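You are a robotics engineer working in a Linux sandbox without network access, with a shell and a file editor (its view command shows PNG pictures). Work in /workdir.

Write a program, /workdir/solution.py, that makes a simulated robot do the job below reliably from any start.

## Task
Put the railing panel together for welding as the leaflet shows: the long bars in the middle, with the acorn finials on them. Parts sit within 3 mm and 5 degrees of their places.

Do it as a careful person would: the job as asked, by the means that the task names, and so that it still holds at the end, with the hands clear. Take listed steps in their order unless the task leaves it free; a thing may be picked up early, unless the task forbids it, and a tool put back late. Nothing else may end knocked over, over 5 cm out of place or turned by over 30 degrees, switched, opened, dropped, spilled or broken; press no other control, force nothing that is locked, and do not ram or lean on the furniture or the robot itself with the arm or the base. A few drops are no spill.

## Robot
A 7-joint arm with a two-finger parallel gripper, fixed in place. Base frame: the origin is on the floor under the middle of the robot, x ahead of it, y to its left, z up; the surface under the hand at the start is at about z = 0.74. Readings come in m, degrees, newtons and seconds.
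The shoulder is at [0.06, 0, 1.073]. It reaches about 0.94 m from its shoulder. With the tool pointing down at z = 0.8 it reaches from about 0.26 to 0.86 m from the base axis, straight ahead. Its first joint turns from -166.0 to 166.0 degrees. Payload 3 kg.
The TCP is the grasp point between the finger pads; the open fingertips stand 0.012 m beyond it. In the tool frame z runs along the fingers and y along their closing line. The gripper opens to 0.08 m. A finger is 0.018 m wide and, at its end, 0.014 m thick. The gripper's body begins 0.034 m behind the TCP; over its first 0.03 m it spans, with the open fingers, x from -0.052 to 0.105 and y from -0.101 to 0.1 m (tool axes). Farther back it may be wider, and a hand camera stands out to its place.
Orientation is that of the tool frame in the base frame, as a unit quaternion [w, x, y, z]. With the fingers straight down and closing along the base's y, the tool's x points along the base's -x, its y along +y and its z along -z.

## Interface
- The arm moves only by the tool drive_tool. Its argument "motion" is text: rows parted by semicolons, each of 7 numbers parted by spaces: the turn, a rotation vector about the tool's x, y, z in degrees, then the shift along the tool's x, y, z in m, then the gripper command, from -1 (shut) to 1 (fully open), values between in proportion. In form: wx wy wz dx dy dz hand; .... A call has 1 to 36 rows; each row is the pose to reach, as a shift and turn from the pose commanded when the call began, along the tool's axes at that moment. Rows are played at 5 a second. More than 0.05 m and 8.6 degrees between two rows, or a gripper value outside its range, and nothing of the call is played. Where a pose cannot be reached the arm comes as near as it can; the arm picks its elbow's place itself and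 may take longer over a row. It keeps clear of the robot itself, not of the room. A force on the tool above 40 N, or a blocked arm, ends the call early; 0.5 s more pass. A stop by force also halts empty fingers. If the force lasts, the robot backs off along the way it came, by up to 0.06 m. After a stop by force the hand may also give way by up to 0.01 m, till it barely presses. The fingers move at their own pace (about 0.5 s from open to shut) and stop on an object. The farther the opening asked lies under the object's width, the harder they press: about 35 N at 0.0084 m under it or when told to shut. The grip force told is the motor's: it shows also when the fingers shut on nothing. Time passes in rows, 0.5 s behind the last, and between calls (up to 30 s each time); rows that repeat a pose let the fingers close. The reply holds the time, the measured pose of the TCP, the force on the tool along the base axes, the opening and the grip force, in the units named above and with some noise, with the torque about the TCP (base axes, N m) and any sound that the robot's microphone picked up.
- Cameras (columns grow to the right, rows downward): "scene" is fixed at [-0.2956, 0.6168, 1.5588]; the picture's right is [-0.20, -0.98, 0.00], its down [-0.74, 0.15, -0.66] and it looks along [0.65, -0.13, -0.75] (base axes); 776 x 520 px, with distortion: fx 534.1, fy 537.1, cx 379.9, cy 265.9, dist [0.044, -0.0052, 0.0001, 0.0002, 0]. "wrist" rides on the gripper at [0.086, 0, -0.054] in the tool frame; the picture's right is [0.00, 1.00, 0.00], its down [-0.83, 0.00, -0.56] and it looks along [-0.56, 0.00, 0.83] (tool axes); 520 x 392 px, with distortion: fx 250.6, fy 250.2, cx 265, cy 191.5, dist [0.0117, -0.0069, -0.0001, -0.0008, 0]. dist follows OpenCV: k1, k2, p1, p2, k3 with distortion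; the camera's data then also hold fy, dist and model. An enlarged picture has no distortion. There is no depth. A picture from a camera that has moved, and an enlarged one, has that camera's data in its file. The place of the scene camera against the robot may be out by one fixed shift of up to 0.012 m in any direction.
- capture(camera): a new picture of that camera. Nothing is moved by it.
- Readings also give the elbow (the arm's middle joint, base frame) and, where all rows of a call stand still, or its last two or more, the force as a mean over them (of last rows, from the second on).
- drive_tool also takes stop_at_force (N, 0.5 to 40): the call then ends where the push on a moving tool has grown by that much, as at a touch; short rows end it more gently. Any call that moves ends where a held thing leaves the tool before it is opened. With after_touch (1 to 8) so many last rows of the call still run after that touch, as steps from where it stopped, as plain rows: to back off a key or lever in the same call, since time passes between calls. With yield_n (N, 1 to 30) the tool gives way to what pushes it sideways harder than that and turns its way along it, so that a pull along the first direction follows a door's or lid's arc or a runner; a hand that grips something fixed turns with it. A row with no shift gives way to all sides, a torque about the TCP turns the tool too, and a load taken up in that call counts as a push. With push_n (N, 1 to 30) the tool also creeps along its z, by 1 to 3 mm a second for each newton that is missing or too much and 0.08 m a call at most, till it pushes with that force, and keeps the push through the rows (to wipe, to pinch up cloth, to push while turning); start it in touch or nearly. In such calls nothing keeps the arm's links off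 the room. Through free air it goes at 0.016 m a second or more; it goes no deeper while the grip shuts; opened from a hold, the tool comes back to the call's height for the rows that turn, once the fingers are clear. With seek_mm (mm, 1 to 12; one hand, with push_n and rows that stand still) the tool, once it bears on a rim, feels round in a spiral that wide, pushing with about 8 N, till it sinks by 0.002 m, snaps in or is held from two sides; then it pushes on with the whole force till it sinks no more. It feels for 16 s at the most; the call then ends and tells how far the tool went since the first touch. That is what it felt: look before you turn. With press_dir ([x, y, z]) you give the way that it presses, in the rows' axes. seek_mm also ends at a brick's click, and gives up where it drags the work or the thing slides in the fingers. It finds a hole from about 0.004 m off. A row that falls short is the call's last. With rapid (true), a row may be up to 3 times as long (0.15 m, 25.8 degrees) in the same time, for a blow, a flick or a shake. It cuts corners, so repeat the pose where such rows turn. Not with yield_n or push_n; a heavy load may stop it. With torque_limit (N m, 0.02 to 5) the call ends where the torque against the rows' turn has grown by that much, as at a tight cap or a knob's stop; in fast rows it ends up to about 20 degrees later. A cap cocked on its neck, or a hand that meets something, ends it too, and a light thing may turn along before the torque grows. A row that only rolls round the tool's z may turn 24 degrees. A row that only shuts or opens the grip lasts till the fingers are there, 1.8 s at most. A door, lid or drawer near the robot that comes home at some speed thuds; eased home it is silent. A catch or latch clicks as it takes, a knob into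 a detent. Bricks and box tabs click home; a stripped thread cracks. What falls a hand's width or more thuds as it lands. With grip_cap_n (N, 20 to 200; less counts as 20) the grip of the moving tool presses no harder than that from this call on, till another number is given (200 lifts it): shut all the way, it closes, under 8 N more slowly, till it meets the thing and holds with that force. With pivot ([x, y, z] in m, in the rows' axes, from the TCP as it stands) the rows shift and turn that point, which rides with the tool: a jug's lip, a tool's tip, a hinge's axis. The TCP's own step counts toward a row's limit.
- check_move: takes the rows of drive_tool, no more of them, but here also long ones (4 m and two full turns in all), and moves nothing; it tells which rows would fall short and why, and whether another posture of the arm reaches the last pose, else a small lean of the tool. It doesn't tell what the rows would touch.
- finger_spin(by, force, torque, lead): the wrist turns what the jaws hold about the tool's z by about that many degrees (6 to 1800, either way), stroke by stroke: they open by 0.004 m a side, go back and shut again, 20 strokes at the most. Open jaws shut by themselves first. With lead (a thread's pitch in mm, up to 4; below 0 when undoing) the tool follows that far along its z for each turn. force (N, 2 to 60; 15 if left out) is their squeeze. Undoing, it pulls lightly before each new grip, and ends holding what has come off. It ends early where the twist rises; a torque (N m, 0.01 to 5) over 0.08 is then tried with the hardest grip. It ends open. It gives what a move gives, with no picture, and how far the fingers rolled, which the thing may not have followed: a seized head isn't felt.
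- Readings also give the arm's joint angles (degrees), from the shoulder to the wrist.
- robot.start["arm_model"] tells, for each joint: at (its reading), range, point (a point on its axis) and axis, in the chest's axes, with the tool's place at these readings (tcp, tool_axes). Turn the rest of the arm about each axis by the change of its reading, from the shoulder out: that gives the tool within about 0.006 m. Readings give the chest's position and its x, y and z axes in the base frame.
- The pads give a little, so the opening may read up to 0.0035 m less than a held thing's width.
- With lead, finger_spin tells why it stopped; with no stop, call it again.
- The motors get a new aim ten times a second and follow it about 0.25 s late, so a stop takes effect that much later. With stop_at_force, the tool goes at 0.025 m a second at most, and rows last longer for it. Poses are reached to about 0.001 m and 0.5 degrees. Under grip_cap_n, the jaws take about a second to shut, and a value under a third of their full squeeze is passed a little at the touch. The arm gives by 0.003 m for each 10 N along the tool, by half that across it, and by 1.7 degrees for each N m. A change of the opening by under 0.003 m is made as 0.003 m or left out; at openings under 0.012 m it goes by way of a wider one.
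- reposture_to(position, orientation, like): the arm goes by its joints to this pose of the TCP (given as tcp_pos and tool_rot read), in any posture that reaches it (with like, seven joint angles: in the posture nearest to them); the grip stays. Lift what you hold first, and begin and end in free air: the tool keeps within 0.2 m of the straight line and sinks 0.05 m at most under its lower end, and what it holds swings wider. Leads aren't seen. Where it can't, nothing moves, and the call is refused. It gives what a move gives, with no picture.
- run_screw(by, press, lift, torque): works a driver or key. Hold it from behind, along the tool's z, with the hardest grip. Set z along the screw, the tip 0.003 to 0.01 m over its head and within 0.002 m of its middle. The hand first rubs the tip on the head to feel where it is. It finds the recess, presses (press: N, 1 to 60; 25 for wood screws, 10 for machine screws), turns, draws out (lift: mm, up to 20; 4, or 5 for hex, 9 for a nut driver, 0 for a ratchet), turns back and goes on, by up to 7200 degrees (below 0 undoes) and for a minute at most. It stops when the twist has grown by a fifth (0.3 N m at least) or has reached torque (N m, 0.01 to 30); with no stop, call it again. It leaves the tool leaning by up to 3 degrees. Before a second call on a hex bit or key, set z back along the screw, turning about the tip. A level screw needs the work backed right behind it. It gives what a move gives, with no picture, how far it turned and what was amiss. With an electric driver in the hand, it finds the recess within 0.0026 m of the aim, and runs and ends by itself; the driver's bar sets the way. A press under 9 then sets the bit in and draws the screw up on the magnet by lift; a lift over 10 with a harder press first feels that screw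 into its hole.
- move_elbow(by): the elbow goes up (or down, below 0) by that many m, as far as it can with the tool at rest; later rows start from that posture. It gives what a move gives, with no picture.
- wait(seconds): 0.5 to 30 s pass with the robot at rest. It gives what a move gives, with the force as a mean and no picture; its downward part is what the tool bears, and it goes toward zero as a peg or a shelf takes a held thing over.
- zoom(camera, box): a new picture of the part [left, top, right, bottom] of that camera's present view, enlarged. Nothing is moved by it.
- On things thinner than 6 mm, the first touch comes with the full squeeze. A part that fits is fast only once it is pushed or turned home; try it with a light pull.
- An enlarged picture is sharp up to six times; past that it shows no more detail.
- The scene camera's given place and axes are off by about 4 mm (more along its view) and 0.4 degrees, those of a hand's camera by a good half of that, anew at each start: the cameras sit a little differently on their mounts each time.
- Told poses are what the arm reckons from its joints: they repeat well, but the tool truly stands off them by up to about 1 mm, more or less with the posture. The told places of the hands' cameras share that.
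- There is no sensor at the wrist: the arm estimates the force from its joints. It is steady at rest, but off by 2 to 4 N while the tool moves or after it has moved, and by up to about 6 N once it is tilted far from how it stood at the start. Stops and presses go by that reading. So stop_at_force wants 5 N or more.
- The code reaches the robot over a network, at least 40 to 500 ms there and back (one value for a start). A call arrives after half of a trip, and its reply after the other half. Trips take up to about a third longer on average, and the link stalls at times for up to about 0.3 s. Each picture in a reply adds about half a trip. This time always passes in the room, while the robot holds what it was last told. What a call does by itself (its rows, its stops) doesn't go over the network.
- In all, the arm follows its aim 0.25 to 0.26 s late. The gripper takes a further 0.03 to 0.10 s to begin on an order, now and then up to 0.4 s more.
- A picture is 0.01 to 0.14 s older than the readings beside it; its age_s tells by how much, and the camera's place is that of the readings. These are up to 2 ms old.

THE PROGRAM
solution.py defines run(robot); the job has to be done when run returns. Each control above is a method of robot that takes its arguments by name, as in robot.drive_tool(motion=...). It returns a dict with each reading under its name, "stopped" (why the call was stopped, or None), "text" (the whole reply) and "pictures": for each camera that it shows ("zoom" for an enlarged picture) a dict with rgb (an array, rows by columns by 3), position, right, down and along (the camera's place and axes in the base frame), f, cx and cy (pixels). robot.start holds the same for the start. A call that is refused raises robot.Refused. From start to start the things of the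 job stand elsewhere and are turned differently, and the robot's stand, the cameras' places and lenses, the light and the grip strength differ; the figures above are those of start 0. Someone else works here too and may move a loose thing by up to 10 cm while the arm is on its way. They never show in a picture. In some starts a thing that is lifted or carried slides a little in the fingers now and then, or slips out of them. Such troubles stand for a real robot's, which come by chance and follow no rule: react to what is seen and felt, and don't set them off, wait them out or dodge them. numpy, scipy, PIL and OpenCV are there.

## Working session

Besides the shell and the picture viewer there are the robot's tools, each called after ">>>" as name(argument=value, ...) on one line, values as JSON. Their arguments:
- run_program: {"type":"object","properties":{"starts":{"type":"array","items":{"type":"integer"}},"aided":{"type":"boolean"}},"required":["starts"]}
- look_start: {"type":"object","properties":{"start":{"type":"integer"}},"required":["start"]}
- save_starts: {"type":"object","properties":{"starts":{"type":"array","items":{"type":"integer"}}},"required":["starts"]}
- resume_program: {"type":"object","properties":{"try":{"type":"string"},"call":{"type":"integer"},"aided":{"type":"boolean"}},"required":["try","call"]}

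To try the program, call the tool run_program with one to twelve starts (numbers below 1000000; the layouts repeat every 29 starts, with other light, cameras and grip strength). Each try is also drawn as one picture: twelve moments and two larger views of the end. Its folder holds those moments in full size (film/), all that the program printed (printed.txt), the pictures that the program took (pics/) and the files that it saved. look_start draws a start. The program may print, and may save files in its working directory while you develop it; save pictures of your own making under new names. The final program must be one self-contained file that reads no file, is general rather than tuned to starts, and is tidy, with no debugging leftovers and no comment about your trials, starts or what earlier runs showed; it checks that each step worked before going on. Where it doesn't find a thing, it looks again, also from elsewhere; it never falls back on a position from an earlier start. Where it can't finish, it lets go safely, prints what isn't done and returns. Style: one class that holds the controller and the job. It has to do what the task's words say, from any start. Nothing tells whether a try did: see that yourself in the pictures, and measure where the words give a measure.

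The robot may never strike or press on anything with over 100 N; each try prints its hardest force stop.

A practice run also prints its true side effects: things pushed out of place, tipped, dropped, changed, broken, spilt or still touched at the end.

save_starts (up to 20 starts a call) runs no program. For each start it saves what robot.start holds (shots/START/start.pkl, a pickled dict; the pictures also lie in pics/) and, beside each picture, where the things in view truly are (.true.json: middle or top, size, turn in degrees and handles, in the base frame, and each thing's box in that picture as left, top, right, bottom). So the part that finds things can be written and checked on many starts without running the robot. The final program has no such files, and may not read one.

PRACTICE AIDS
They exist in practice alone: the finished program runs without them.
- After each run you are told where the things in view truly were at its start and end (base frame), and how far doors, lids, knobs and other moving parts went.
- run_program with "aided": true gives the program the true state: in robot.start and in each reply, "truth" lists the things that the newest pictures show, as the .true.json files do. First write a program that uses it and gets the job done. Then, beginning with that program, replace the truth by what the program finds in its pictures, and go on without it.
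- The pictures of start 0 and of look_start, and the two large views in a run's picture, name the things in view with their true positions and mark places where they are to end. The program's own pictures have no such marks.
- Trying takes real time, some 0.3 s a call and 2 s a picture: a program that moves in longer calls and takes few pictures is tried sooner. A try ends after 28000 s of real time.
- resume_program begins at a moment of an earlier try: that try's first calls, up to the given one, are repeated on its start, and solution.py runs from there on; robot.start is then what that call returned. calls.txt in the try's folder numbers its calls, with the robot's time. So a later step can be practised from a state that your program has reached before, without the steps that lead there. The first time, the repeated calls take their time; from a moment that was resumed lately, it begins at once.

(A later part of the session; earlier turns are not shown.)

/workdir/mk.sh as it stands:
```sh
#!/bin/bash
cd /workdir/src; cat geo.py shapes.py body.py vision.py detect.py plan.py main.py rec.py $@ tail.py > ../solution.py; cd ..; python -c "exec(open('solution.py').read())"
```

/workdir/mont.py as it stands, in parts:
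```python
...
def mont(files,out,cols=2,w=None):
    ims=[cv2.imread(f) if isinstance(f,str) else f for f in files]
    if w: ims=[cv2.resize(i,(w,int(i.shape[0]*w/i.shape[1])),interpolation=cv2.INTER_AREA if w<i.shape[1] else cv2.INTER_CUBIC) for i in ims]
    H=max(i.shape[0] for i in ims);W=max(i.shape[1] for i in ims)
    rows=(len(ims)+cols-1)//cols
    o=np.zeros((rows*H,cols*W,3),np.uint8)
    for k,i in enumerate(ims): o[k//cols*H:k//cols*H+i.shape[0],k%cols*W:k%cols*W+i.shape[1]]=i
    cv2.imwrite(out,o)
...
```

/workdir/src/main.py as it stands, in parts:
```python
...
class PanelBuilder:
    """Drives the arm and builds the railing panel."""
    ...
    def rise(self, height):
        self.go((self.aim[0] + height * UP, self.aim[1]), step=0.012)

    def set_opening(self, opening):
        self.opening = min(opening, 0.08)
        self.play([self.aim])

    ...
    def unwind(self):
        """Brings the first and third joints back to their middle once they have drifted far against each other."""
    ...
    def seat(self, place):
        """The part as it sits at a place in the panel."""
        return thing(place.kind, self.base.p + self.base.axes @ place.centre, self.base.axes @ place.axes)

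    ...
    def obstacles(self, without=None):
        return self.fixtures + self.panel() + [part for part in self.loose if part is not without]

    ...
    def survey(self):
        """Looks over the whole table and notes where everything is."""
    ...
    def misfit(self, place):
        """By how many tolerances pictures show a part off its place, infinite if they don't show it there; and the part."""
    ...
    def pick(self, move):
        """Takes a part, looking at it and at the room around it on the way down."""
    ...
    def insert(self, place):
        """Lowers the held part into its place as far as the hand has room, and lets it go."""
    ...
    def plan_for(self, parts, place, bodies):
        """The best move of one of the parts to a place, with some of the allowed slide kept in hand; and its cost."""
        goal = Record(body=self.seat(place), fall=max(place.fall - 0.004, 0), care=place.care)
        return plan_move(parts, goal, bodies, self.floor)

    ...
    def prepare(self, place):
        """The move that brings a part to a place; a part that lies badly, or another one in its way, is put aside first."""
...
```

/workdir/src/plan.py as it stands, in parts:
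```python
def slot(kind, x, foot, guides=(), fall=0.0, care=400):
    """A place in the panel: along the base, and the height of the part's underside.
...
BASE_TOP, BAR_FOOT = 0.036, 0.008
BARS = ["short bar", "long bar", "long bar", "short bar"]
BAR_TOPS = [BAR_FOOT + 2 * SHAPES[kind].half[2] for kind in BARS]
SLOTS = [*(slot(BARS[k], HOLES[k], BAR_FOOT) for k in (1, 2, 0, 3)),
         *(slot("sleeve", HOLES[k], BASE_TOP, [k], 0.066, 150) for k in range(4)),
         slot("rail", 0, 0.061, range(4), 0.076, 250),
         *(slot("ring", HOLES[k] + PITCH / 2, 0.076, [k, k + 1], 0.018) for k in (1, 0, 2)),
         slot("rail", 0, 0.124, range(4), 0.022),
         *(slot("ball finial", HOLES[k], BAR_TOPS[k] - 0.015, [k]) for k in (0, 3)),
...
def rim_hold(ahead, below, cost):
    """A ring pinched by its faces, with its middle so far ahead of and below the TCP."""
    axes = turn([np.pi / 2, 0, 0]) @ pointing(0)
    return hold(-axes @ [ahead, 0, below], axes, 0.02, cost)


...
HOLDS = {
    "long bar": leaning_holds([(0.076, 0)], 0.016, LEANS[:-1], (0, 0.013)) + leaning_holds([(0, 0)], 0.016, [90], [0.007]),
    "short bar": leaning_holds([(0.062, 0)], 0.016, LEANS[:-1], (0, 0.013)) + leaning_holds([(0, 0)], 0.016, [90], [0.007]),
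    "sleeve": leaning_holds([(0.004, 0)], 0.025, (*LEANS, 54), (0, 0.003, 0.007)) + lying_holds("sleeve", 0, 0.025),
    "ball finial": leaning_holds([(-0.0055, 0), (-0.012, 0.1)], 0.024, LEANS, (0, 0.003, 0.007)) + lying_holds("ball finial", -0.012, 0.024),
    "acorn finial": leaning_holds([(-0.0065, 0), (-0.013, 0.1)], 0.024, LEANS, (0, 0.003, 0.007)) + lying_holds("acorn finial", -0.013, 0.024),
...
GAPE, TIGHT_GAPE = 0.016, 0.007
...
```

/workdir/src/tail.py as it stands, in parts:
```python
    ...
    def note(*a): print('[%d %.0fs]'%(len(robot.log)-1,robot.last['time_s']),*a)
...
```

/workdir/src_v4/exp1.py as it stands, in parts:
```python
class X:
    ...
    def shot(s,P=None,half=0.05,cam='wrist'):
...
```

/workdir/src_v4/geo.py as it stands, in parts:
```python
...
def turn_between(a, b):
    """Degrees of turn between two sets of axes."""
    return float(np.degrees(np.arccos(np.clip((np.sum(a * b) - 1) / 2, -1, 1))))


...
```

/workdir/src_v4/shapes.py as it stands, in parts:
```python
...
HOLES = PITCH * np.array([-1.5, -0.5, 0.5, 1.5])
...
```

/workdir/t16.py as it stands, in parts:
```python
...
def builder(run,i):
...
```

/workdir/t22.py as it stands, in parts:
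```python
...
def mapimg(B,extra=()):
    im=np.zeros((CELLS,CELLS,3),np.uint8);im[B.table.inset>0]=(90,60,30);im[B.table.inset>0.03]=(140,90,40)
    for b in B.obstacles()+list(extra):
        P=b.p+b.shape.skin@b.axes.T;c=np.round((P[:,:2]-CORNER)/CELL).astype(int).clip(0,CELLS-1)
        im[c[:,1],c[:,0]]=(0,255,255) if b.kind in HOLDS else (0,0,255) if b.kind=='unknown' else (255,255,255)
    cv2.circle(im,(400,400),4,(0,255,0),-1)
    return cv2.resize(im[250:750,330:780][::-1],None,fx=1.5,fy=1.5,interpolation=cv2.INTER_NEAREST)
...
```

```bash
cd /workdir && cat tr.sh; grep -n "DROP\|Setback\|push\|  plan\|lying\|survey" runs/012_start69/out.txt | cut -c1-230 | tail -50
```

```text
#!/bin/bash
# tr.sh run from to : trace lines between call numbers
awk -v a=${2:-0} -v b=${3:-99999} '{ if (match($0,/^\[[0-9]+/)) n=substr($0,2,RLENGTH-1)+0; if (n>=a && n<=b) print }' runs/$1/out.txt | sed -E 's/ +/ /g; s/\[ /[/g; s/ z\[0.0, 0.0, 1.0\] h0//g' | cut -c1-${W:-230}
386:[1438 3806s]   plan (array([690.5,  -0.4, 771.9]), array([184.5,   0. ,  -0. ]), array([  2.2, -27.9,   0. ]), np.float64(0.0), np.float64(0.0))
388:[1469 3886s] lying rail rail [694.4 -49.6 755. ] z[0.08, -1.0, 0.0] h5 [0.47, 0.29, 0.35, 0.55, 0.55, 0.46, 0.47, 0.52, 0.55, 0.32, 0.32, 0.38, 0.39]
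389:[1469 3886s] survey cpu 1153 missing {} ['leaflet', 'tray', 'rack'] base [535.2 -57.3 740. ] z[0.0, 0.0, 1.0] h90
391:[1469 3886s] push rail [694.4 -49.6 755. ] z[0.08, -1.0, 0.0] h5
392:[1469 3886s]   plan (array([696.9, -79. , 771.9]), array([184.7,   0. ,  -0. ]), array([-2.3, 27.9,  0. ]), np.float64(0.0), np.float64(0.0))
394:[1496 3977s] lying rail rail [693.2 -30.1 754. ] z[0.08, -1.0, -0.01] h5 [0.37, 0.26, 0.28, 0.53, 0.53, 0.4, 0.4, 0.4, 0.39, 0.29, 0.29, 0.36, 0.36]
396:[1500 4010s] survey cpu 1194 missing {} ['leaflet', 'tray', 'rack'] base [535.3 -57.4 739.8] z[0.0, 0.0, 1.0] h90
398:[1500 4010s] push rail [693.2 -30.1 754. ] z[0.08, -1.0, -0.01] h5
399:[1500 4010s]   plan (array([691.2,  -5.5, 771.9]), array([-85.4,   0. ,  -0. ]), array([  2.2, -27.9,   0. ]), np.float64(0.05), np.float64(0.05))
401:[1531 4087s] lying rail rail [695.3 -50.  754.3] z[0.08, -1.0, -0.04] h5 [0.4, 0.35, 0.29, 0.63, 0.62, 0.52, 0.62, 0.46, 0.49, 0.4, 0.39, 0.31, 0.33]
404:[1539 4131s] survey cpu 1239 missing {} ['leaflet', 'tray', 'rack'] base [535.2 -57.4 740. ] z[0.0, 0.0, 1.0] h90
406:[1539 4131s] push rail [695.3 -50.  754.3] z[0.08, -1.0, -0.04] h5
407:[1539 4131s]   plan (array([697.8, -80. , 771.9]), array([184.7,   0. ,  -0. ]), array([-2.3, 27.9,  0. ]), np.float64(0.0), np.float64(0.0))
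409:[1566 4201s] lying rail rail [693.1 -28.8 756.3] z[0.08, -0.97, -0.23] h5 [0.39, 0.28, 0.3, 0.47, 0.45, 0.45, 0.66, 0.36, 0.36, 0.32, 0.32, 0.29, 0.29]
411:[1570 4232s] survey cpu 1278 missing {} ['leaflet', 'tray', 'rack'] base [535.1 -57.6 739.7] z[0.0, 0.0, 1.0] h90
413:[1570 4232s] push rail [693.1 -28.8 756.3] z[0.08, -0.97, -0.23] h5
414:[1570 4232s]   plan (array([690.8,  -1.2, 771.9]), array([-85.3,   0. ,  -0. ]), array([  2.3, -27.9,   0. ]), np.float64(0.05), np.float64(0.05))
416:[1601 4309s] lying rail rail [694.8 -45.6 754.9] z[0.08, -1.0, -0.0] h5 [0.47, 0.3, 0.35, 0.57, 0.56, 0.48, 0.47, 0.54, 0.57, 0.33, 0.34, 0.4, 0.4]
418:[1605 4341s] survey cpu 1318 missing {} ['leaflet', 'tray', 'rack'] base [535.3 -57.2 739.9] z[0.0, 0.0, 1.0] h90
420:[1605 4341s] push rail [694.8 -45.6 754.9] z[0.08, -1.0, -0.0] h5
421:[1605 4341s]   plan (array([697.2, -75.7, 771.9]), array([180.2,   0. ,  -0. ]), array([-2.2, 27.9,  0. ]), np.float64(0.0), np.float64(0.0))
423:[1632 4409s] lying rail rail [693.8 -26.9 754.7] z[0.04, -1.0, -0.02] h3 [0.46, 0.3, 0.38, 0.51, 0.51, 0.4, 0.42, 0.38, 0.4, 0.3, 0.34, 0.34, 0.35]
425:[1636 4440s] survey cpu 1356 missing {} ['leaflet', 'tray', 'rack'] base [535.3 -57.3 739.8] z[0.0, 0.0, 1.0] h90
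427:Setback: the hand cannot get at the rail.
428:[1655 4482s] survey cpu 1362 missing {} ['leaflet', 'tray', 'rack'] base [535.3 -57.4 740. ] z[0.0, 0.0, 1.0] h90
431:[1655 4482s] push rail [693.8 -26.9 754.7] z[0.04, -1.0, -0.02] h3
432:[1655 4482s]   plan (array([692.5,   2.9, 771.9]), array([182.5,   0. ,  -0. ]), array([  1.2, -28. ,   0. ]), np.float64(0.0), np.float64(0.0))
434:[1683 4558s] lying rail rail [695.6 -44.5 757.9] z[0.05, -0.98, -0.19] h4 [0.44, 0.29, 0.32, 0.53, 0.53, 0.47, 0.57, 0.39, 0.38, 0.31, 0.32, 0.31, 0.31]
436:[1687 4590s] survey cpu 1402 missing {} ['leaflet', 'tray', 'rack'] base [535.4 -57.5 739.7] z[0.0, 0.0, 1.0] h90
438:[1687 4590s] push rail [695.6 -44.5 757.9] z[0.05, -0.98, -0.19] h4
439:[1687 4590s]   plan (array([697.3, -71.7, 771.9]), array([-86.4,   0. ,  -0. ]), array([-1.7, 27.9,  0. ]), np.float64(0.05), np.float64(0.05))
441:[1719 4669s] lying rail rail [694.1 -27.8 754.8] z[0.06, -1.0, 0.0] h3 [0.44, 0.37, 0.37, 0.64, 0.66, 0.56, 0.66, 0.63, 0.66, 0.4, 0.41, 0.35, 0.34]
444:[1727 4711s] survey cpu 1445 missing {} ['leaflet', 'tray', 'rack'] base [535.3 -57.4 740. ] z[0.0, 0.0, 1.0] h90
446:[1727 4711s] push rail [694.1 -27.8 754.8] z[0.06, -1.0, 0.0] h3
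447:[1727 4711s]   plan (array([692.7,  -3.3, 771.9]), array([-86.8,   0. ,  -0. ]), array([  1.6, -28. ,   0. ]), np.float64(0.05), np.float64(0.05))
449:[1754 4779s] lying rail rail [694.8 -47.8 754.9] z[0.05, -1.0, -0.01] h3 [0.38, 0.29, 0.39, 0.54, 0.54, 0.36, 0.36, 0.41, 0.42, 0.35, 0.36, 0.41, 0.42]
451:[1758 4811s] survey cpu 1485 missing {} ['leaflet', 'tray', 'rack'] base [535.1 -57.5 739.8] z[0.0, 0.0, 1.0] h90
453:[1758 4811s] push rail [694.8 -47.8 754.9] z[0.05, -1.0, -0.01] h3
454:[1758 4811s]   plan (array([693.2, -17.8, 771.9]), array([180.2,   0. ,  -0. ]), array([  1.5, -28. ,   0. ]), np.float64(0.0), np.float64(0.0))
456:[1789 4892s] lying rail rail [695.6 -66.7 754.4] z[0.02, -1.0, -0.02] h1 [0.33, 0.28, 0.28, 0.68, 0.65, 0.7, 0.65, 0.34, 0.32, 0.35, 0.36, 0.41, 0.41]
459:[1797 4936s] survey cpu 1531 missing {} ['leaflet', 'tray', 'rack'] base [535.2 -57.3 740. ] z[0.0, 0.0, 1.0] h90
461:[1797 4936s] push rail [695.6 -66.7 754.4] z[0.02, -1.0, -0.02] h1
462:[1797 4936s]   plan (array([696.2, -96.5, 771.9]), array([181.1,   0. ,  -0. ]), array([-0.5, 28. ,  0. ]), np.float64(0.0), np.float64(0.0))
464:[1824 5006s] lying rail rail [695.7 -48.3 754.9] z[0.02, -1.0, -0.0] h1 [0.46, 0.3, 0.27, 0.55, 0.55, 0.44, 0.42, 0.39, 0.38, 0.29, 0.32, 0.35, 0.35]
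466:[1828 5037s] survey cpu 1571 missing {} ['leaflet', 'tray', 'rack'] base [535.3 -57.7 739.6] z[0.0, 0.0, 1.0] h90
468:[1828 5037s] push rail [695.7 -48.3 754.9] z[0.02, -1.0, -0.0] h1
469:[1828 5037s]   plan (array([695.2, -23.8, 771.9]), array([-88.9,   0. ,  -0. ]), array([  0.6, -28. ,   0. ]), np.float64(0.05), np.float64(0.05))
471:[1859 5115s] lying rail rail [696.2 -68.4 754.8] z[0.02, -1.0, -0.0] h1 [0.46, 0.28, 0.36, 0.53, 0.53, 0.39, 0.39, 0.38, 0.39, 0.34, 0.34, 0.34, 0.34]
474:[1867 5160s] survey cpu 1617 missing {} ['leaflet', 'tray', 'rack'] base [535.2 -57.2 740. ] z[0.0, 0.0, 1.0] h90
476:Setback: the hand cannot get at the rail.
```

```bash
cd /workdir && cat t16.py t18.py t36.py t22.py dv.py; cat src/exp2.py
```

```text
from dv import *
exec(open('/workdir/src/main.py').read())
def builder(run,i):
    L=load('runs/'+run)
    while 'world' not in L[i]: i+=1
    w=L[i]['world'];B=object.__new__(PanelBuilder);T=[thing(*t) for t in w['things']]
    B.floor=w['floor'];B.mount=w['mount'];B.load=None;B.p=np.array(L[i]['tcp']);B.axes=rot_of({'tool_rot':L[i]['rot']});B.setbacks=0
    B.base=[t for t in T if t.kind=='base'][0];B.fixtures=[t for t in T if t.kind in('leaflet','tray','rack','unknown')]
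    B.placed=[s for s in SLOTS if any(t.kind==s.kind and np.linalg.norm(t.p-B.seat(s).p)<1e-5 for t in T)]
    B.loose=[t for t in T if t.kind in HOLDS and not any(np.linalg.norm(t.p-B.seat(s).p)<1e-5 for s in B.placed)]
    V=[wview(l) for l in L[:14] if l['name']=='zoom' and l['tag']=='sweep'];B.table=find_table(V,B.floor);find_leaflet(V,B.table);B.L=L
    return B
def desc(b): return '%s %s z%s h%.0f'%(b.kind,np.round(b.p*1e3,1),np.round(b.axes[:,2],2).tolist(),heading_of(b.axes[:,0]))
def mdesc(c,m): return (round(c,1),m and ('pick',attitude(m.pick[1]).round(),'grip',(m.grip.p*1e3).round(1),'rel',attitude(m.release.axes).round(),m.release.margin,round(m.release.rise*1e3)))
if __name__=='__main__':
    B=builder('010_start33',772);place=B.open_places()[0]
    for part in [p for p in B.loose if p.kind=='ball finial']:
        print(desc(part));oth=B.obstacles(without=part);pts=tops(oth)
        print([(round(attitude(g.axes)[1]),round(plan_pick(part,g,pts,B.floor,40)[0],1)) for g in HOLDS[part.kind] if abs(g.p[2])<.1 and plan_pick(part,g,pts,B.floor,40)[1]])
        for goal in B.resting_places(part):
            t=time.time();print('  ',desc(goal.body),mdesc(*plan_move(part,goal,oth,B.floor)),mdesc(*B.plan_for(goal.body,place,oth)),round(time.time()-t,1))
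from t16 import *
def trial(B,part):
    place=[p for p in B.open_places() if p.kind==part.kind][0];t=time.time()
    print(desc(part),'direct',mdesc(*B.plan_for([part],place,B.obstacles())))
    for goal in B.resting_places(part):
        if B.plan_for([goal.body],place,B.obstacles(without=part))[1]:
            c,m=plan_move([part],goal,B.obstacles(),B.floor)
            if m: print('   restage',desc(goal.body),mdesc(c,m));break
    r=plan_push(part,B.obstacles(without=part),B.base,B.table)
    print('   push',r and (r.p*1e3,attitude(r.axes),r.shift*1e3,r.opening,r.squeeze),round(time.time()-t))
if __name__=='__main__':
    B=builder('010_start33',772)
    for part in [p for p in B.loose if p.kind=='ball finial']: trial(B,part)
    B=builder('010_start36',540)
    for part in [p for p in B.loose if p.kind=='rail']: trial(B,part)
from t18 import *
B=builder('011_start40',803)
for part in [p for p in B.loose if p.kind=='rail']: trial(B,part)
B=builder('010_start33',772)
for part in [p for p in B.loose if p.kind=='ball finial']: trial(B,part)
B=builder('010_start36',540)
for part in [p for p in B.loose if p.kind=='rail']: trial(B,part)
from t16 import *
def mapimg(B,extra=()):
    im=np.zeros((CELLS,CELLS,3),np.uint8);im[B.table.inset>0]=(90,60,30);im[B.table.inset>0.03]=(140,90,40)
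    for b in B.obstacles()+list(extra):
        P=b.p+b.shape.skin@b.axes.T;c=np.round((P[:,:2]-CORNER)/CELL).astype(int).clip(0,CELLS-1)
        im[c[:,1],c[:,0]]=(0,255,255) if b.kind in HOLDS else (0,0,255) if b.kind=='unknown' else (255,255,255)
    cv2.circle(im,(400,400),4,(0,255,0),-1)
    return cv2.resize(im[250:750,330:780][::-1],None,fx=1.5,fy=1.5,interpolation=cv2.INTER_NEAREST)
if __name__=='__main__':
    B=builder('010_start33',772);B2=builder('010_start36',540)
    mont([mapimg(B),mapimg(B2)],'v/a.png',2)
    for part in [p for p in B.loose if p.kind=='ball finial']:
        oth=B.obstacles(without=part);pts=tops(oth);print(desc(part))
        for g in HOLDS[part.kind][-12:]:
            o=(gape(g.width),)*2;res=[]
            for axes in alike(part):
              for skew,_ in SKEWS:
                A=axes@g.axes@skew;p=part.p+axes@g.p
                if abs((axes@g.axes)[2,1])<0.15 and strain(p,A)<np.inf:
                    res.append((round(rise_needed(p,A,o,0.003,pts,B.floor)*1e3,1),round(rise_needed(p,A,o,0.003,pts[:0],B.floor)*1e3,1),attitude(A).round().tolist(),bool(clear_of(part,p,A,o))))
            print('   ',sorted(res)[:2])
from vt import *
def wview(l):
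    w=l['world'];return mkview(l,w['mount'])
def wthings(l):
    w=l['world'];T=[thing(*t) for t in w['things']]
    if w['load']:
        k,p,a=w['load'];R=rot_of({'tool_rot':l['rot']});T.append(thing(k,np.array(l['tcp'])+R@p,R@a))
    return T
def shot(l,k=1,over=True):
    v=wview(l);T=wthings(l)
    im=draw(v,[t for t in T if np.linalg.norm(t.p-v.eye)<0.6] if over else [],T,k=k) if over else cv2.resize(v.rgb[:,:,::-1],None,fx=k,fy=k,interpolation=cv2.INTER_CUBIC)
    cv2.putText(im,'%d %s'%(l['i'],l['tag']),(4,14),0,0.5,(0,255,255),1);return im
if __name__=='__main__':
    ims=[]
    for a in sys.argv[3:]:
        run,ids=a.split(':');L=load('runs/'+run)
        for i in ids.split(','):
            over=not i.endswith('r');i=int(i.rstrip('r'))
            while L[i]['name']!='zoom': i-=1
            ims.append(shot(L[i],1,over))
    mont(ims,'v/'+sys.argv[1],int(sys.argv[2]),520)
def job(robot):
    s=X(robot); s.things=list(robot.start['truth'])
    def full():
        r=robot.zoom(camera='wrist',box=[0,0,520,392])
        for t in r.get('truth',[]):
            s.things=[o for o in s.things if o['name']!=t['name'] or np.linalg.norm(np.subtract(o['centre'],t['centre']))>0.005]+[t]
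    b=[t for t in s.things if 'base' in t['name']][0]; bc=np.array(b['centre']);bc[2]=0
    bar=np.mean([t['centre'] for t in s.things if 'bar' in t['name']],0)
    mid=bearing(bar)
    robot.tag='survey'
    s.line([*s.cp[:2],1.08])
    for a in np.arange(mid-110,mid+30,22):
        p=SHOULDER+level(a)*0.58;p[2]=1.07
        s.travel(p,a+270,22); full()
    robot.tag='rack'
    a=bearing(bar); p=bar.copy(); p[2]=1.05
    if np.hypot(*(p-SHOULDER)[:2])>0.7: p=SHOULDER+level(a)*0.7;p[2]=1.05
    s.travel(p,a+270,0); full()
    robot.tag='calib'; a=bearing(bc)
    for rel,pitch,z in((330,0,.96),(255,0,.96),(180,0,.96),(105,0,.96),(105,30,.96),(270,30,.96)):
        s.travel(bc+UP*z,a+rel,pitch); s.shot(bc+UP*0.776,0.11)
```

```bash
cd /workdir && W=200 ./tr.sh 012_start69 0 99999 | grep -n "DROP\|=====\|Setback" | head -60; W=200 ./tr.sh 012_start69 0 900 | grep -A25 "DROP rail" | head -70
```

```text
17:[85 183s] ===== long bar -0.033
32:[120 265s] ===== long bar 0.033
41:[141 305s] ===== short bar -0.099
50:[165 350s] ===== short bar 0.099
60:[188 395s] ===== sleeve -0.099
72:[220 461s] ===== sleeve -0.033
81:[243 502s] ===== sleeve 0.033
90:[266 546s] ===== sleeve 0.099
100:[293 597s] ===== rail 0.0
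105:[301 614s] DROP rail set_down [644.1 27.7 963.5]
106:Setback: the rail slipped out of the fingers.
111:[330 709s] ===== rail 0.0
116:[338 746s] DROP acorn finial set_down [564.2 405.1 820.2]
117:Setback: the acorn finial slipped out of the fingers.
122:[363 807s] ===== rail 0.0
139:[419 959s] ===== ring 0.0
142:Setback: the ring slipped out of the fingers.
148:[455 1038s] ===== ring 0.0
157:[476 1082s] ===== ring -0.066
166:[496 1121s] ===== ring 0.066
175:[516 1162s] ===== rail 0.0
218:Setback: the hand cannot get at the rail.
223:[728 1766s] ===== rail 0.0
263:Setback: the hand cannot get at the rail.
267:[914 2268s] ===== rail 0.0
310:Setback: the hand cannot get at the rail.
314:[1133 2902s] ===== rail 0.0
355:Setback: the hand cannot get at the rail.
360:[1352 3539s] ===== rail 0.0
371:Setback: the hand cannot get at the rail.
376:[1414 3718s] ===== rail 0.0
379:Setback: the hand cannot get at the rail.
384:[1438 3806s] ===== rail 0.0
427:Setback: the hand cannot get at the rail.
430:[1655 4482s] ===== rail 0.0
476:Setback: the hand cannot get at the rail.
[301 614s] DROP rail set_down [644.1 27.7 963.5]
Setback: the rail slipped out of the fingers.
[326 675s] lying rail rail [681.4 42.8 754.9] z[0.16, -0.99, -0.01] h9 [0.4, 0.25, 0.2, 0.53, 0.53, 0.41, 0.42, 0.4, 0.4, 0.23, 0.22, 0.24, 0.24]
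[330 709s] study [722.1 -21.3 764.4] ['acorn finial [718.5 -55.2 753.2] z[-0.07, -1.0, 0.05] h-94'] [0.67]
[330 709s] survey cpu 141 missing {} ['leaflet', 'tray', 'rack'] base [535.5 -57.2 739.8] z[0.0, 0.0, 1.0] h90
 rail 479 -400; ring 706 -132; ball 707 186; ball 607 269; acorn 649 65; ring 379 -191; ring 360 -486; rail(toppled) 681 43; acorn(toppled) 719 -55
[330 709s] ===== rail 0.0
[330 709s] pick acorn finial [649.1 64.7 764.4] att [270. 15. -0.] grip [-1.8 -0. 0.3] rel [221.1 15. -0. ] 0.012 0
[336 743s] feel True [0.5 -0.2 0.4] [0.1, -0.3, 1.3]
[338 746s] gripped 0.0257 [0.8, 0.39, 0.82, 0.82]
[338 746s] set down acorn finial [549.6 427.6 764.4] z[0.0, 0.0, 1.0] h131
[338 746s] DROP acorn finial set_down [564.2 405.1 820.2]
Setback: the acorn finial slipped out of the fingers.
[359 796s] study [600. 369. 754.9] ['acorn finial [599.7 368.6 753.2] z[0.0, 1.0, 0.05] h90'] [0.71]
[363 807s] study [718.5 -55.2 753.2] ['acorn finial [718.8 -55.2 753.2] z[-0.09, -0.99, 0.05] h-95'] [0.75]
[363 807s] survey cpu 177 missing {} ['leaflet', 'tray', 'rack'] base [535.4 -57.5 739.8] z[0.0, 0.0, 1.0] h90
 rail 479 -400; ring 706 -132; ball 707 186; ball 607 269; ring 379 -191; ring 360 -486; rail(toppled) 681 43; acorn(toppled) 600 369; acorn(toppled) 719 -55
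[363 807s] ===== rail 0.0
[363 807s] push rail [478.5 -400.1 747.4] z[0.0, 0.0, 1.0] h3
[363 807s] plan (array([516. , -398.4, 758.4]), array([182.7, 0. , -0. ]), array([53.9, 59.2, 0. ]), np.float64(0.03700000000000008), 0.0)
[366 840s] feel True [0.3 -0.2 0.5] [-0.3, -0.9, 0.8]
[394 908s] lying rail rail [532.5 -341.1 747.4] z[0.0, 0.0, 1.0] h3 [0.84, 0.8, 0.8]
[398 916s] study [720. -57. 754.9] ['acorn finial [718.9 -55. 753.2] z[-0.09, -0.99, 0.05] h-95'] [0.71]
[398 916s] survey cpu 210 missing {} ['leaflet', 'tray', 'rack'] base [535.3 -57.4 740. ] z[0.0, 0.0, 1.0] h90
 ring 706 -132; ball 707 186; ball 607 269; ring 379 -191; ring 360 -486; rail(toppled) 681 43; acorn(toppled) 600 369; rail 532 -341; acorn(toppled) 719 -55
[398 916s] pick rail [532.5 -341.1 747.4] z[0.0, 0.0, 1.0] h3 att [182.8 0. -0. ] grip [0. 0. 7.2] rel [-89.8 0. -0. ] 0.003 0.071
```

```bash
cd /workdir && cat > t40.py <<'E'
from t22 import *
B=builder('012_start69',1859)
import sys
L=B.L
ims=[mapimg(B)]
for i in (1857,1858,1859):
    while L[i]['name']!='zoom': i-=1
    ims.append(shot(L[i]))
mont(ims,'v/a.png',2,520)
E
python t40.py
```

```text
(no output)
```

View /workdir/v/a.png

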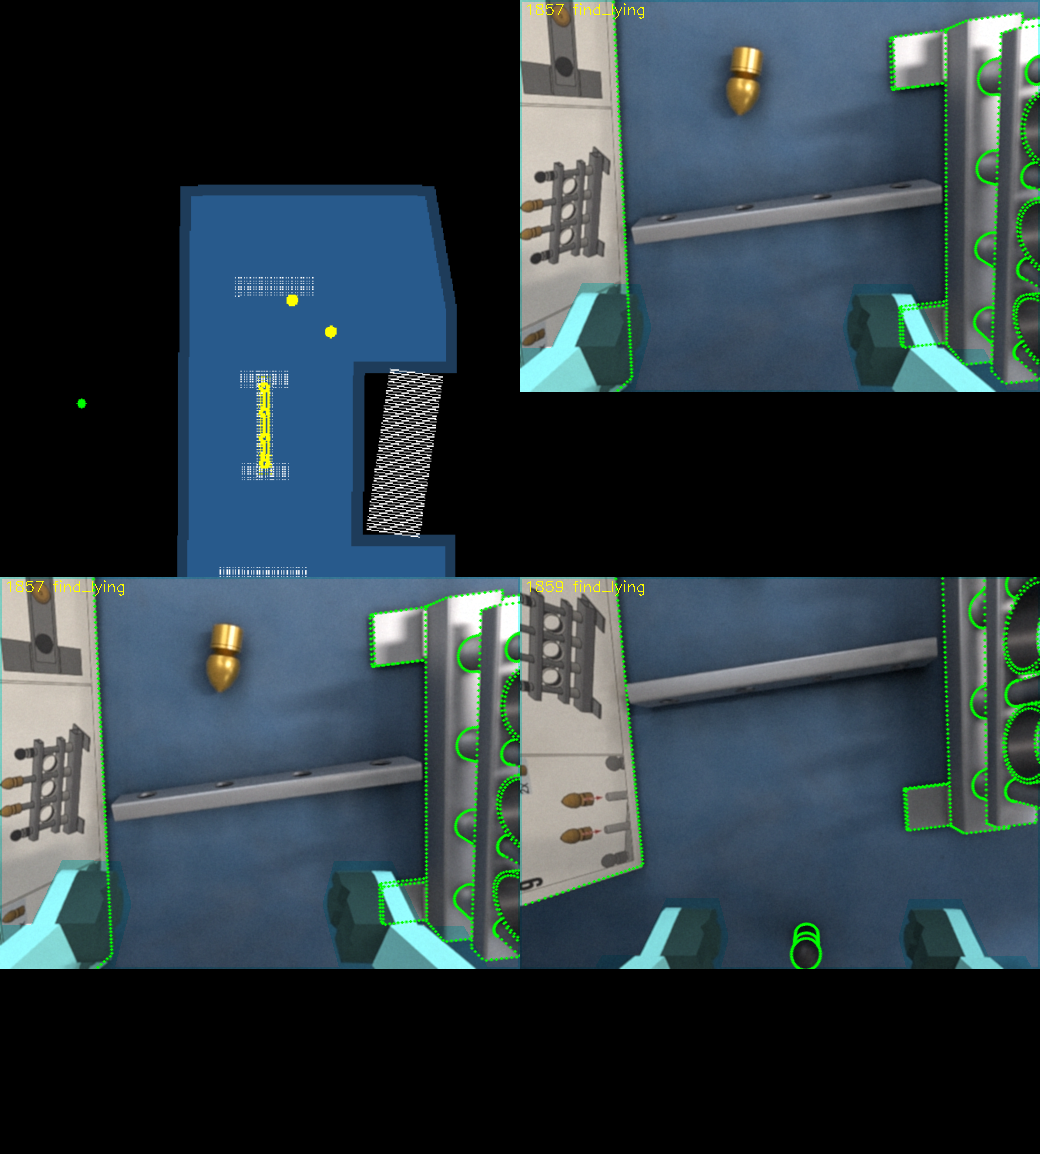

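```bash
cd /workdir && W=170 ./tr.sh 012_start69 516 730 | grep -v "^\[[0-9]* [0-9]*s\] study" | head -40
```

```text
[516 1162s] misfit ring 0.27 [0.64, 0.63] [-0.4 0.5 0.4] [-0. 0. 0.7]
[516 1162s] ===== rail 0.0
[516 1162s] push rail [681.4 42.8 754.9] z[0.16, -0.99, -0.01] h9
[516 1162s] plan (array([676.6, 72. , 771.9]), array([189.3, 0. , -0. ]), array([4.5, -27.6, 0. ]), np.float64(0.0), np.float64(0.0))
[519 1178s] feel True [0.3 -0. -0.6] [-0.1, -0.6, 2.2]
[548 1241s] lying rail rail [684.7 23. 754.7] z[0.16, -0.99, -0.03] h9 [0.3, 0.29, 0.29, 0.67, 0.67, 0.59, 0.67, 0.32, 0.32, 0.39, 0.41, 0.29, 0.3]
[556 1286s] survey cpu 296 missing {} ['leaflet', 'tray', 'rack'] base [535.2 -57.2 739.9] z[0.0, 0.0, 1.0] h90
 ball 707 186; ball 607 269; rail(toppled) 685 23; acorn(toppled) 600 369; acorn(toppled) 719 -55
[556 1286s] pick acorn finial [719.1 -55.2 753.2] z[-0.09, -0.99, 0.05] h-95 att [265. 3. -0.] grip [-3. -0. -6.5] rel [83.1 3. -0. ] 0.012 0
[562 1311s] feel True [0.1 -0.2 -0.5] [-0.5, -0.6, 1.3]
[564 1314s] gripped 0.025 [0.55, 0.55, 0.68, 0.68]
[564 1314s] set down acorn finial [735.1 -81.2 753.2] z[0.12, 0.99, 0.05] h83
[568 1322s] load [-0.2 0.1 -0.5] [-0. -0.2 0.2] True 0.85
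[571 1327s] feel True [0.1 0.2 0.9] [-0.1, -1.5, 2.1]
[573 1330s] push rail [684.7 23. 754.7] z[0.16, -0.99, -0.03] h9
[573 1330s] plan (array([679.6, 54.2, 774.3]), array([180.2, 20. , -0. ]), array([4.5, -27.6, 0. ]), np.float64(0.0), np.float64(0.0))
[575 1343s] feel True [-0.2 -0.2 -0.1] [1.1, 0.3, 1.2]
[599 1394s] lying rail rail [687.6 4.3 754.4] z[0.13, -0.99, -0.01] h8 [0.5, 0.29, 0.3, 0.57, 0.57, 0.48, 0.47, 0.55, 0.56, 0.32, 0.32, 0.34, 0.34]
[607 1431s] survey cpu 345 missing {} ['leaflet', 'tray', 'rack'] base [535.3 -57.4 739.9] z[0.0, 0.0, 1.0] h90
 ball 707 186; ball 607 269; rail(toppled) 688 4; acorn(toppled) 732 -80; acorn(toppled) 600 369
[607 1431s] push rail [687.6 4.3 754.4] z[0.13, -0.99, -0.01] h8
[607 1431s] plan (array([691.6, -25. , 771.9]), array([187.7, 0. , -0. ]), array([-3.8, 27.7, 0. ]), np.float64(0.0), np.float64(0.0))
[610 1450s] feel True [0.7 -0.1 0. ] [0.0, -0.7, 1.2]
[638 1508s] lying rail rail [684.9 22.7 754.9] z[0.13, -0.99, -0.0] h7 [0.35, 0.31, 0.31, 0.59, 0.6, 0.42, 0.42, 0.38, 0.41, 0.31, 0.31, 0.29, 0.3]
[642 1533s] survey cpu 376 missing {} ['leaflet', 'tray', 'rack'] base [535.3 -57.4 740. ] z[0.0, 0.0, 1.0] h90
 ball 707 186; ball 607 269; acorn(toppled) 732 -80; rail(toppled) 685 23; acorn(toppled) 600 369
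[642 1533s] push rail [684.9 22.7 754.9] z[0.13, -0.99, -0.0] h7
[642 1533s] plan (array([680.9, 53.3, 774.3]), array([180.2, 20. , -0. ]), array([3.6, -27.8, 0. ]), np.float64(0.0), np.float64(0.0))
[645 1549s] feel True [-0.2 0.4 -0.2] [1.1, 0.0, 1.8]
[669 1598s] lying rail rail [687.6 4.6 754.7] z[0.1, -1.0, -0.0] h6 [0.36, 0.25, 0.36, 0.57, 0.57, 0.48, 0.57, 0.44, 0.47, 0.33, 0.33, 0.32, 0.33]
[673 1622s] survey cpu 404 missing {} ['leaflet', 'tray', 'rack'] base [535.4 -57.6 739.8] z[0.0, 0.0, 1.0] h90
 ball 707 186; ball 607 269; acorn(toppled) 732 -80; rail(toppled) 688 5; acorn(toppled) 600 369
[673 1622s] push rail [687.6 4.6 754.7] z[0.1, -1.0, -0.0] h6
[673 1622s] plan (array([685.2, 29. , 771.9]), array([-84.3, 0. , -0. ]), array([2.8, -27.9, 0. ]), np.float64(0.05), np.float64(0.05))
[676 1638s] feel True [0.8 0.1 -0.5] [-0.3, -1.6, 1.1]
[704 1695s] lying rail rail [689.5 -15.7 754.3] z[0.1, -1.0, 0.01] h6 [0.45, 0.36, 0.33, 0.65, 0.69, 0.51, 0.52, 0.47, 0.47, 0.4, 0.39, 0.32, 0.32]
[704 1695s] survey cpu 434 missing {} ['leaflet', 'tray', 'rack'] base [535.2 -57.3 740. ] z[0.0, 0.0, 1.0] h90
 ball 707 186; ball 607 269; acorn(toppled) 732 -80; acorn(toppled) 600 369; rail(toppled) 689 -16
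Setback: the hand cannot get at the rail.
[728 1766s] survey cpu 444 missing {} ['leaflet', 'tray', 'rack'] base [535.4 -57.5 739.8] z[0.0, 0.0, 1.0] h90
```

```bash
cd /workdir && cat > src/exp3.py <<'E'


def job(robot):
    """dev: ring drop accuracy"""
    B=PanelBuilder(robot);B.survey()
    BARS[:]=['short bar']*4;BAR_TOPS[:]=[BAR_TOPS[0]]*4
    ring=slot('ring',0,0.101,[1,2],0.04)
    SLOTS[:]=[*(slot('short bar',HOLES[k],BAR_FOOT) for k in (1,2)),*(slot('sleeve',HOLES[k],BASE_TOP+h,[k],0.066,150) for h in (0,0.025) for k in (1,2)),slot('rail',0,0.086,[1,2],0.076,250)]
    B.setbacks=3
    for place in SLOTS:
        B.unwind();B.pick(B.prepare(place));B.insert(place);B.placed.append(place)
    S=Record(rise=0,gape=0)
    way=B.way_in
    def way_in(place,seat):
        r=way(place,seat);r.rise=max(r.rise,S.rise);return r
    B.way_in=way_in
    def let_go():
        B.load=None;w=B.width
        B.set_opening(w+S.gape)
        if S.gape<GAPE: B.set_opening(w+GAPE)
        B.rise(0.03)
    B.let_go=let_go
    part=None;res={}
    combos=[(22,16),(22,3),(17,16),(17,3),(26,16)]
    for n in range(30):
        below,gape=combos[n%len(combos)]
        S.rise,S.gape=(46.5-below)/1000,gape/1000
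        HOLDS['ring'][:]=[rim_hold(0,below/1000,0)]
        try:
            B.unwind()
            move=B.plan_for([part] if part else [p for p in B.loose if p.kind=='ring'],ring,B.obstacles())[1]
            if not move: note('no move');break
            B.pick(move);B.insert(ring)
            m,part=B.misfit(ring);seat=B.seat(ring)
            res.setdefault((below,gape),[]).append('%.1f/%.1f'%(((part.p-seat.p)@B.base.axes)[1]*1e3,turn_between(part.axes,seat.axes)) if m<np.inf else 'lost')
            if m==np.inf: part=None
        except Setback as e:
            note('setback',e);B.load=None;part=None;B.rise(0.05)
    for k,v in res.items(): print('The',k,*v)
E
./mk.sh exp3.py
```

```text
(no output)
```

>>> run_program(starts=[0,3])

```text
start 0: the program ran to its end; ended at 285 s after 142 calls; force stops 0; side effects: none; picture: runs/013_start0/film.png
truly, at the start (base frame, m): railing base middle [0.476, 0.409, 0.758], turned 144.0 degrees; short round bar middle [0.198, 0.629, 0.82], turned -45.0 degrees; spacer sleeve middle [0.432, 0.716, 0.752], turned -168.0 degrees; ball finial middle [0.484, 0.634, 0.763], turned 21.0 degrees; long round bar middle [0.304, 0.735, 0.834], turned -45.0 degrees; spacer sleeve middle [0.277, 0.551, 0.752], turned 169.0 degrees; acorn finial middle [0.276, 0.792, 0.764], turned 149.0 degrees; long round bar middle [0.233, 0.665, 0.834], turned -45.0 degrees; spacer sleeve middle [0.073, 0.576, 0.752], turned 3.0 degrees; acorn finial middle [0.517, 0.681, 0.764], turned -102.0 degrees; short round bar middle [0.269, 0.7, 0.82], turned -45.0 degrees; spacer sleeve middle [0.216, 0.534, 0.752], turned -44.0 degrees; ball finial middle [0.342, 0.63, 0.763], turned -150.0 degrees; drilled rail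 middle [0.748, 0.39, 0.747], turned 143.0 degrees; drilled rail middle [0.7, 0.191, 0.747], turned 45.0 degrees; tube ring middle [0.647, 0.234, 0.764], turned -82.0 degrees
truly, at the end (base frame, m): railing base middle [0.476, 0.409, 0.758], turned 144.0 degrees; spacer sleeve middle [0.432, 0.716, 0.752], turned -168.0 degrees; ball finial middle [0.484, 0.634, 0.763], turned 21.0 degrees; long round bar middle [0.304, 0.735, 0.834], turned -45.0 degrees; spacer sleeve middle [0.278, 0.552, 0.752], turned 169.0 degrees; acorn finial middle [0.276, 0.792, 0.764], turned 149.0 degrees; long round bar middle [0.233, 0.665, 0.834], turned -45.0 degrees; acorn finial middle [0.517, 0.681, 0.764], turned -102.0 degrees; spacer sleeve middle [0.263, 0.532, 0.752], turned -46.0 degrees; ball finial middle [0.342, 0.63, 0.763], turned -150.0 degrees; drilled rail middle [0.748, 0.39, 0.747], turned 143.0 degrees; drilled rail middle [0.7, 0.191, 0.747], turned 45.0 degrees; tube ring middle [0.647, 0.234, 0.764], turned -82.0 degrees

start 3: the program ran to its end; ended at 1425 s after 837 calls; force stops 0; side effects: rail ring0 is still touched; picture: runs/013_start3/film.png
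truly, at the start (base frame, m): railing base middle [0.504, 0.33, 0.758], turned -45.0 degrees; short round bar middle [0.233, 0.594, 0.82], turned -45.0 degrees; spacer sleeve middle [0.396, 0.558, 0.752], turned 42.0 degrees; ball finial middle [0.512, 0.577, 0.763], turned 24.0 degrees; long round bar middle [0.339, 0.7, 0.834], turned -45.0 degrees; spacer sleeve middle [0.178, 0.483, 0.752], turned 57.0 degrees; acorn finial middle [0.441, 0.518, 0.764], turned -139.0 degrees; long round bar middle [0.269, 0.629, 0.834], turned -45.0 degrees; spacer sleeve middle [0.567, 0.495, 0.752], turned 31.0 degrees; acorn finial middle [0.322, 0.521, 0.764], turned -26.0 degrees; short round bar middle [0.304, 0.665, 0.82], turned -45.0 degrees; spacer sleeve middle [0.456, 0.229, 0.752], turned 144.0 degrees; ball finial middle [0.371, 0.74, 0.763], turned -179.0 degrees; drilled rail middle [0.694, 0.334, 0.747], turned -29.0 degrees; drilled rail middle [0.72, 0.133, 0.747], turned 46.0 degrees; tube ring middle [0.479, 0.174, 0.764], turned 114.0 degrees
truly, at the end (base frame, m): railing base middle [0.504, 0.33, 0.758], turned -45.0 degrees; short round bar middle [0.528, 0.307, 0.824], turned -121.0 degrees; spacer sleeve middle [0.527, 0.306, 0.813], turned 42.0 degrees; ball finial middle [0.512, 0.577, 0.763], turned 24.0 degrees; long round bar middle [0.339, 0.7, 0.834], turned -45.0 degrees; spacer sleeve middle [0.528, 0.306, 0.788], turned -78.0 degrees; acorn finial middle [0.441, 0.518, 0.764], turned -139.0 degrees; long round bar middle [0.269, 0.629, 0.834], turned -45.0 degrees; spacer sleeve middle [0.481, 0.353, 0.788], turned 138.0 degrees; acorn finial middle [0.322, 0.521, 0.764], turned -26.0 degrees; short round bar middle [0.48, 0.353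, 0.825], turned -32.0 degrees; spacer sleeve middle [0.481, 0.352, 0.813], turned -171.0 degrees; ball finial middle [0.371, 0.74, 0.763], turned -179.0 degrees; drilled rail middle [0.694, 0.334, 0.747], turned -29.0 degrees; drilled rail middle [0.503, 0.329, 0.833], turned 136.0 degrees; tube ring middle [0.506, 0.328, 0.973], turned 136.0 degrees
The (22, 16) -0.9/0.0 -0.2/0.4 -0.0/0.5 -0.1/0.3 0.4/0.4 -0.1/0.2
The (22, 3) -0.2/0.2 0.3/0.7 -0.3/0.5 0.3/0.6 -0.5/0.4 -0.6/0.2
The (17, 16) -0.7/0.0 -0.4/0.3 -0.7/0.1 -0.2/0.1 -0.4/0.1
The (17, 3) -0.8/0.1 -0.4/0.4 -0.2/0.1 -0.5/0.4 -0.3/0.5
The (26, 16) -0.1/1.1 -0.2/0.6 -0.5/0.4 0.2/0.1 0.5/0.4
```

```bash
cd /workdir && tail -22 runs/013_start0/out.txt | cut -c1-200; tail -22 runs/013_start3/out.txt | cut -c1-200; grep -c setback runs/013_start3/out.txt
```

```text
  File "solution.py", line 1562, in insert
    release = self.line_up(place)
  File "solution.py", line 1807, in g
    try: r=f(*a,**k)
           ~^^^^^^^^
  File "solution.py", line 1543, in line_up
    self.fly(within_reach(self.beside_panel(release.p + lift, 0.09), release.axes), release.axes)
    ~~~~~~~~^^^^^^^^^^^^^^^^^^^^^^^^^^^^^^^^^^^^^^^^^^^^^^^^^^^^^^^^^^^^^^^^^^^^^^^^^^^^^^^^^^^^^
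  File "solution.py", line 1218, in fly
    self.go(*[(np.append(q[:2], z), lean) for (q, lean), z in zip(route[:1] + route, [heights[0], *heights])])
    ~~~~~~~^^^^^^^^^^^^^^^^^^^^^^^^^^^^^^^^^^^^^^^^^^^^^^^^^^^^^^^^^^^^^^^^^^^^^^^^^^^^^^^^^^^^^^^^^^^^^^^^^^^
  File "solution.py", line 1169, in go
    if not self.play([*poses, poses[-1]], step):
           ~~~~~~~~~^^^^^^^^^^^^^^^^^^^^^^^^^^^
  File "solution.py", line 1807, in g
    try: r=f(*a,**k)
           ~^^^^^^^^
  File "solution.py", line 1162, in play
    raise Setback(f"the {kind} slipped out of the fingers")
<run_path>.Setback: the sleeve slipped out of the fingers
[142 284s] thuds []
[142 284s] end real 359 cpu 37
[815 1395s]   release [-44.5  -0.5   0.6] 0.012 0.0205
[817 1400s]   feel False [ 0.4  0.2 27.5] [-0.4, 1.3, 1.7]
[821 1402s]   load [-0.2 -0.2  0.1] [-0.3  0.1 -0. ] True 0.89
[821 1402s]   base [ 0.1  0.1 -0.1] -0.01 tips [0. 0. 0.] [0.72, 0.7, 0.0]
[821 1402s]   release [-44.6  -0.7   0.9] 0.012 0.0205
[823 1407s]   feel False [ 1.2  0.2 27.5] [-1.6, 1.4, 2.4]
[827 1410s]   load [ 0.3  0.2 -0.1] [-0.3  0.2  0. ] True 0.91
[827 1410s]   base [-0.1 -0.   0.1] -0.01 tips [0. 0. 0.] [0.71, 0.7, 0.0]
[827 1410s]   release [-44.6  -0.8   1.1] 0.012 0.0205
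[829 1415s]   feel False [ 0.6 -0.1 27.5] [-0.7, 1.0, 2.2]
[833 1417s]   load [-0.5  0.1 -0.1] [-0.1  0.1 -0. ] True 0.92
[833 1417s]   base [-0.1 -0.1 -0. ] 0.01 tips [0. 0. 0.] [0.71, 0.68, 0.0]
[833 1417s]   release [-44.5  -1.    1.2] 0.012 0.0205
[835 1422s]   feel False [ 0.9 -0.2 27.5] [-1.0, 0.9, 2.0]
[836 1423s] setback the ring does not go in
The (22, 16) -0.9/0.0 -0.2/0.4 -0.0/0.5 -0.1/0.3 0.4/0.4 -0.1/0.2
The (22, 3) -0.2/0.2 0.3/0.7 -0.3/0.5 0.3/0.6 -0.5/0.4 -0.6/0.2
The (17, 16) -0.7/0.0 -0.4/0.3 -0.7/0.1 -0.2/0.1 -0.4/0.1
The (17, 3) -0.8/0.1 -0.4/0.4 -0.2/0.1 -0.5/0.4 -0.3/0.5
The (26, 16) -0.1/1.1 -0.2/0.6 -0.5/0.4 0.2/0.1 0.5/0.4
[837 1425s] thuds [(801, 'line_up')]
[837 1425s] end real 2122 cpu 121
3
```

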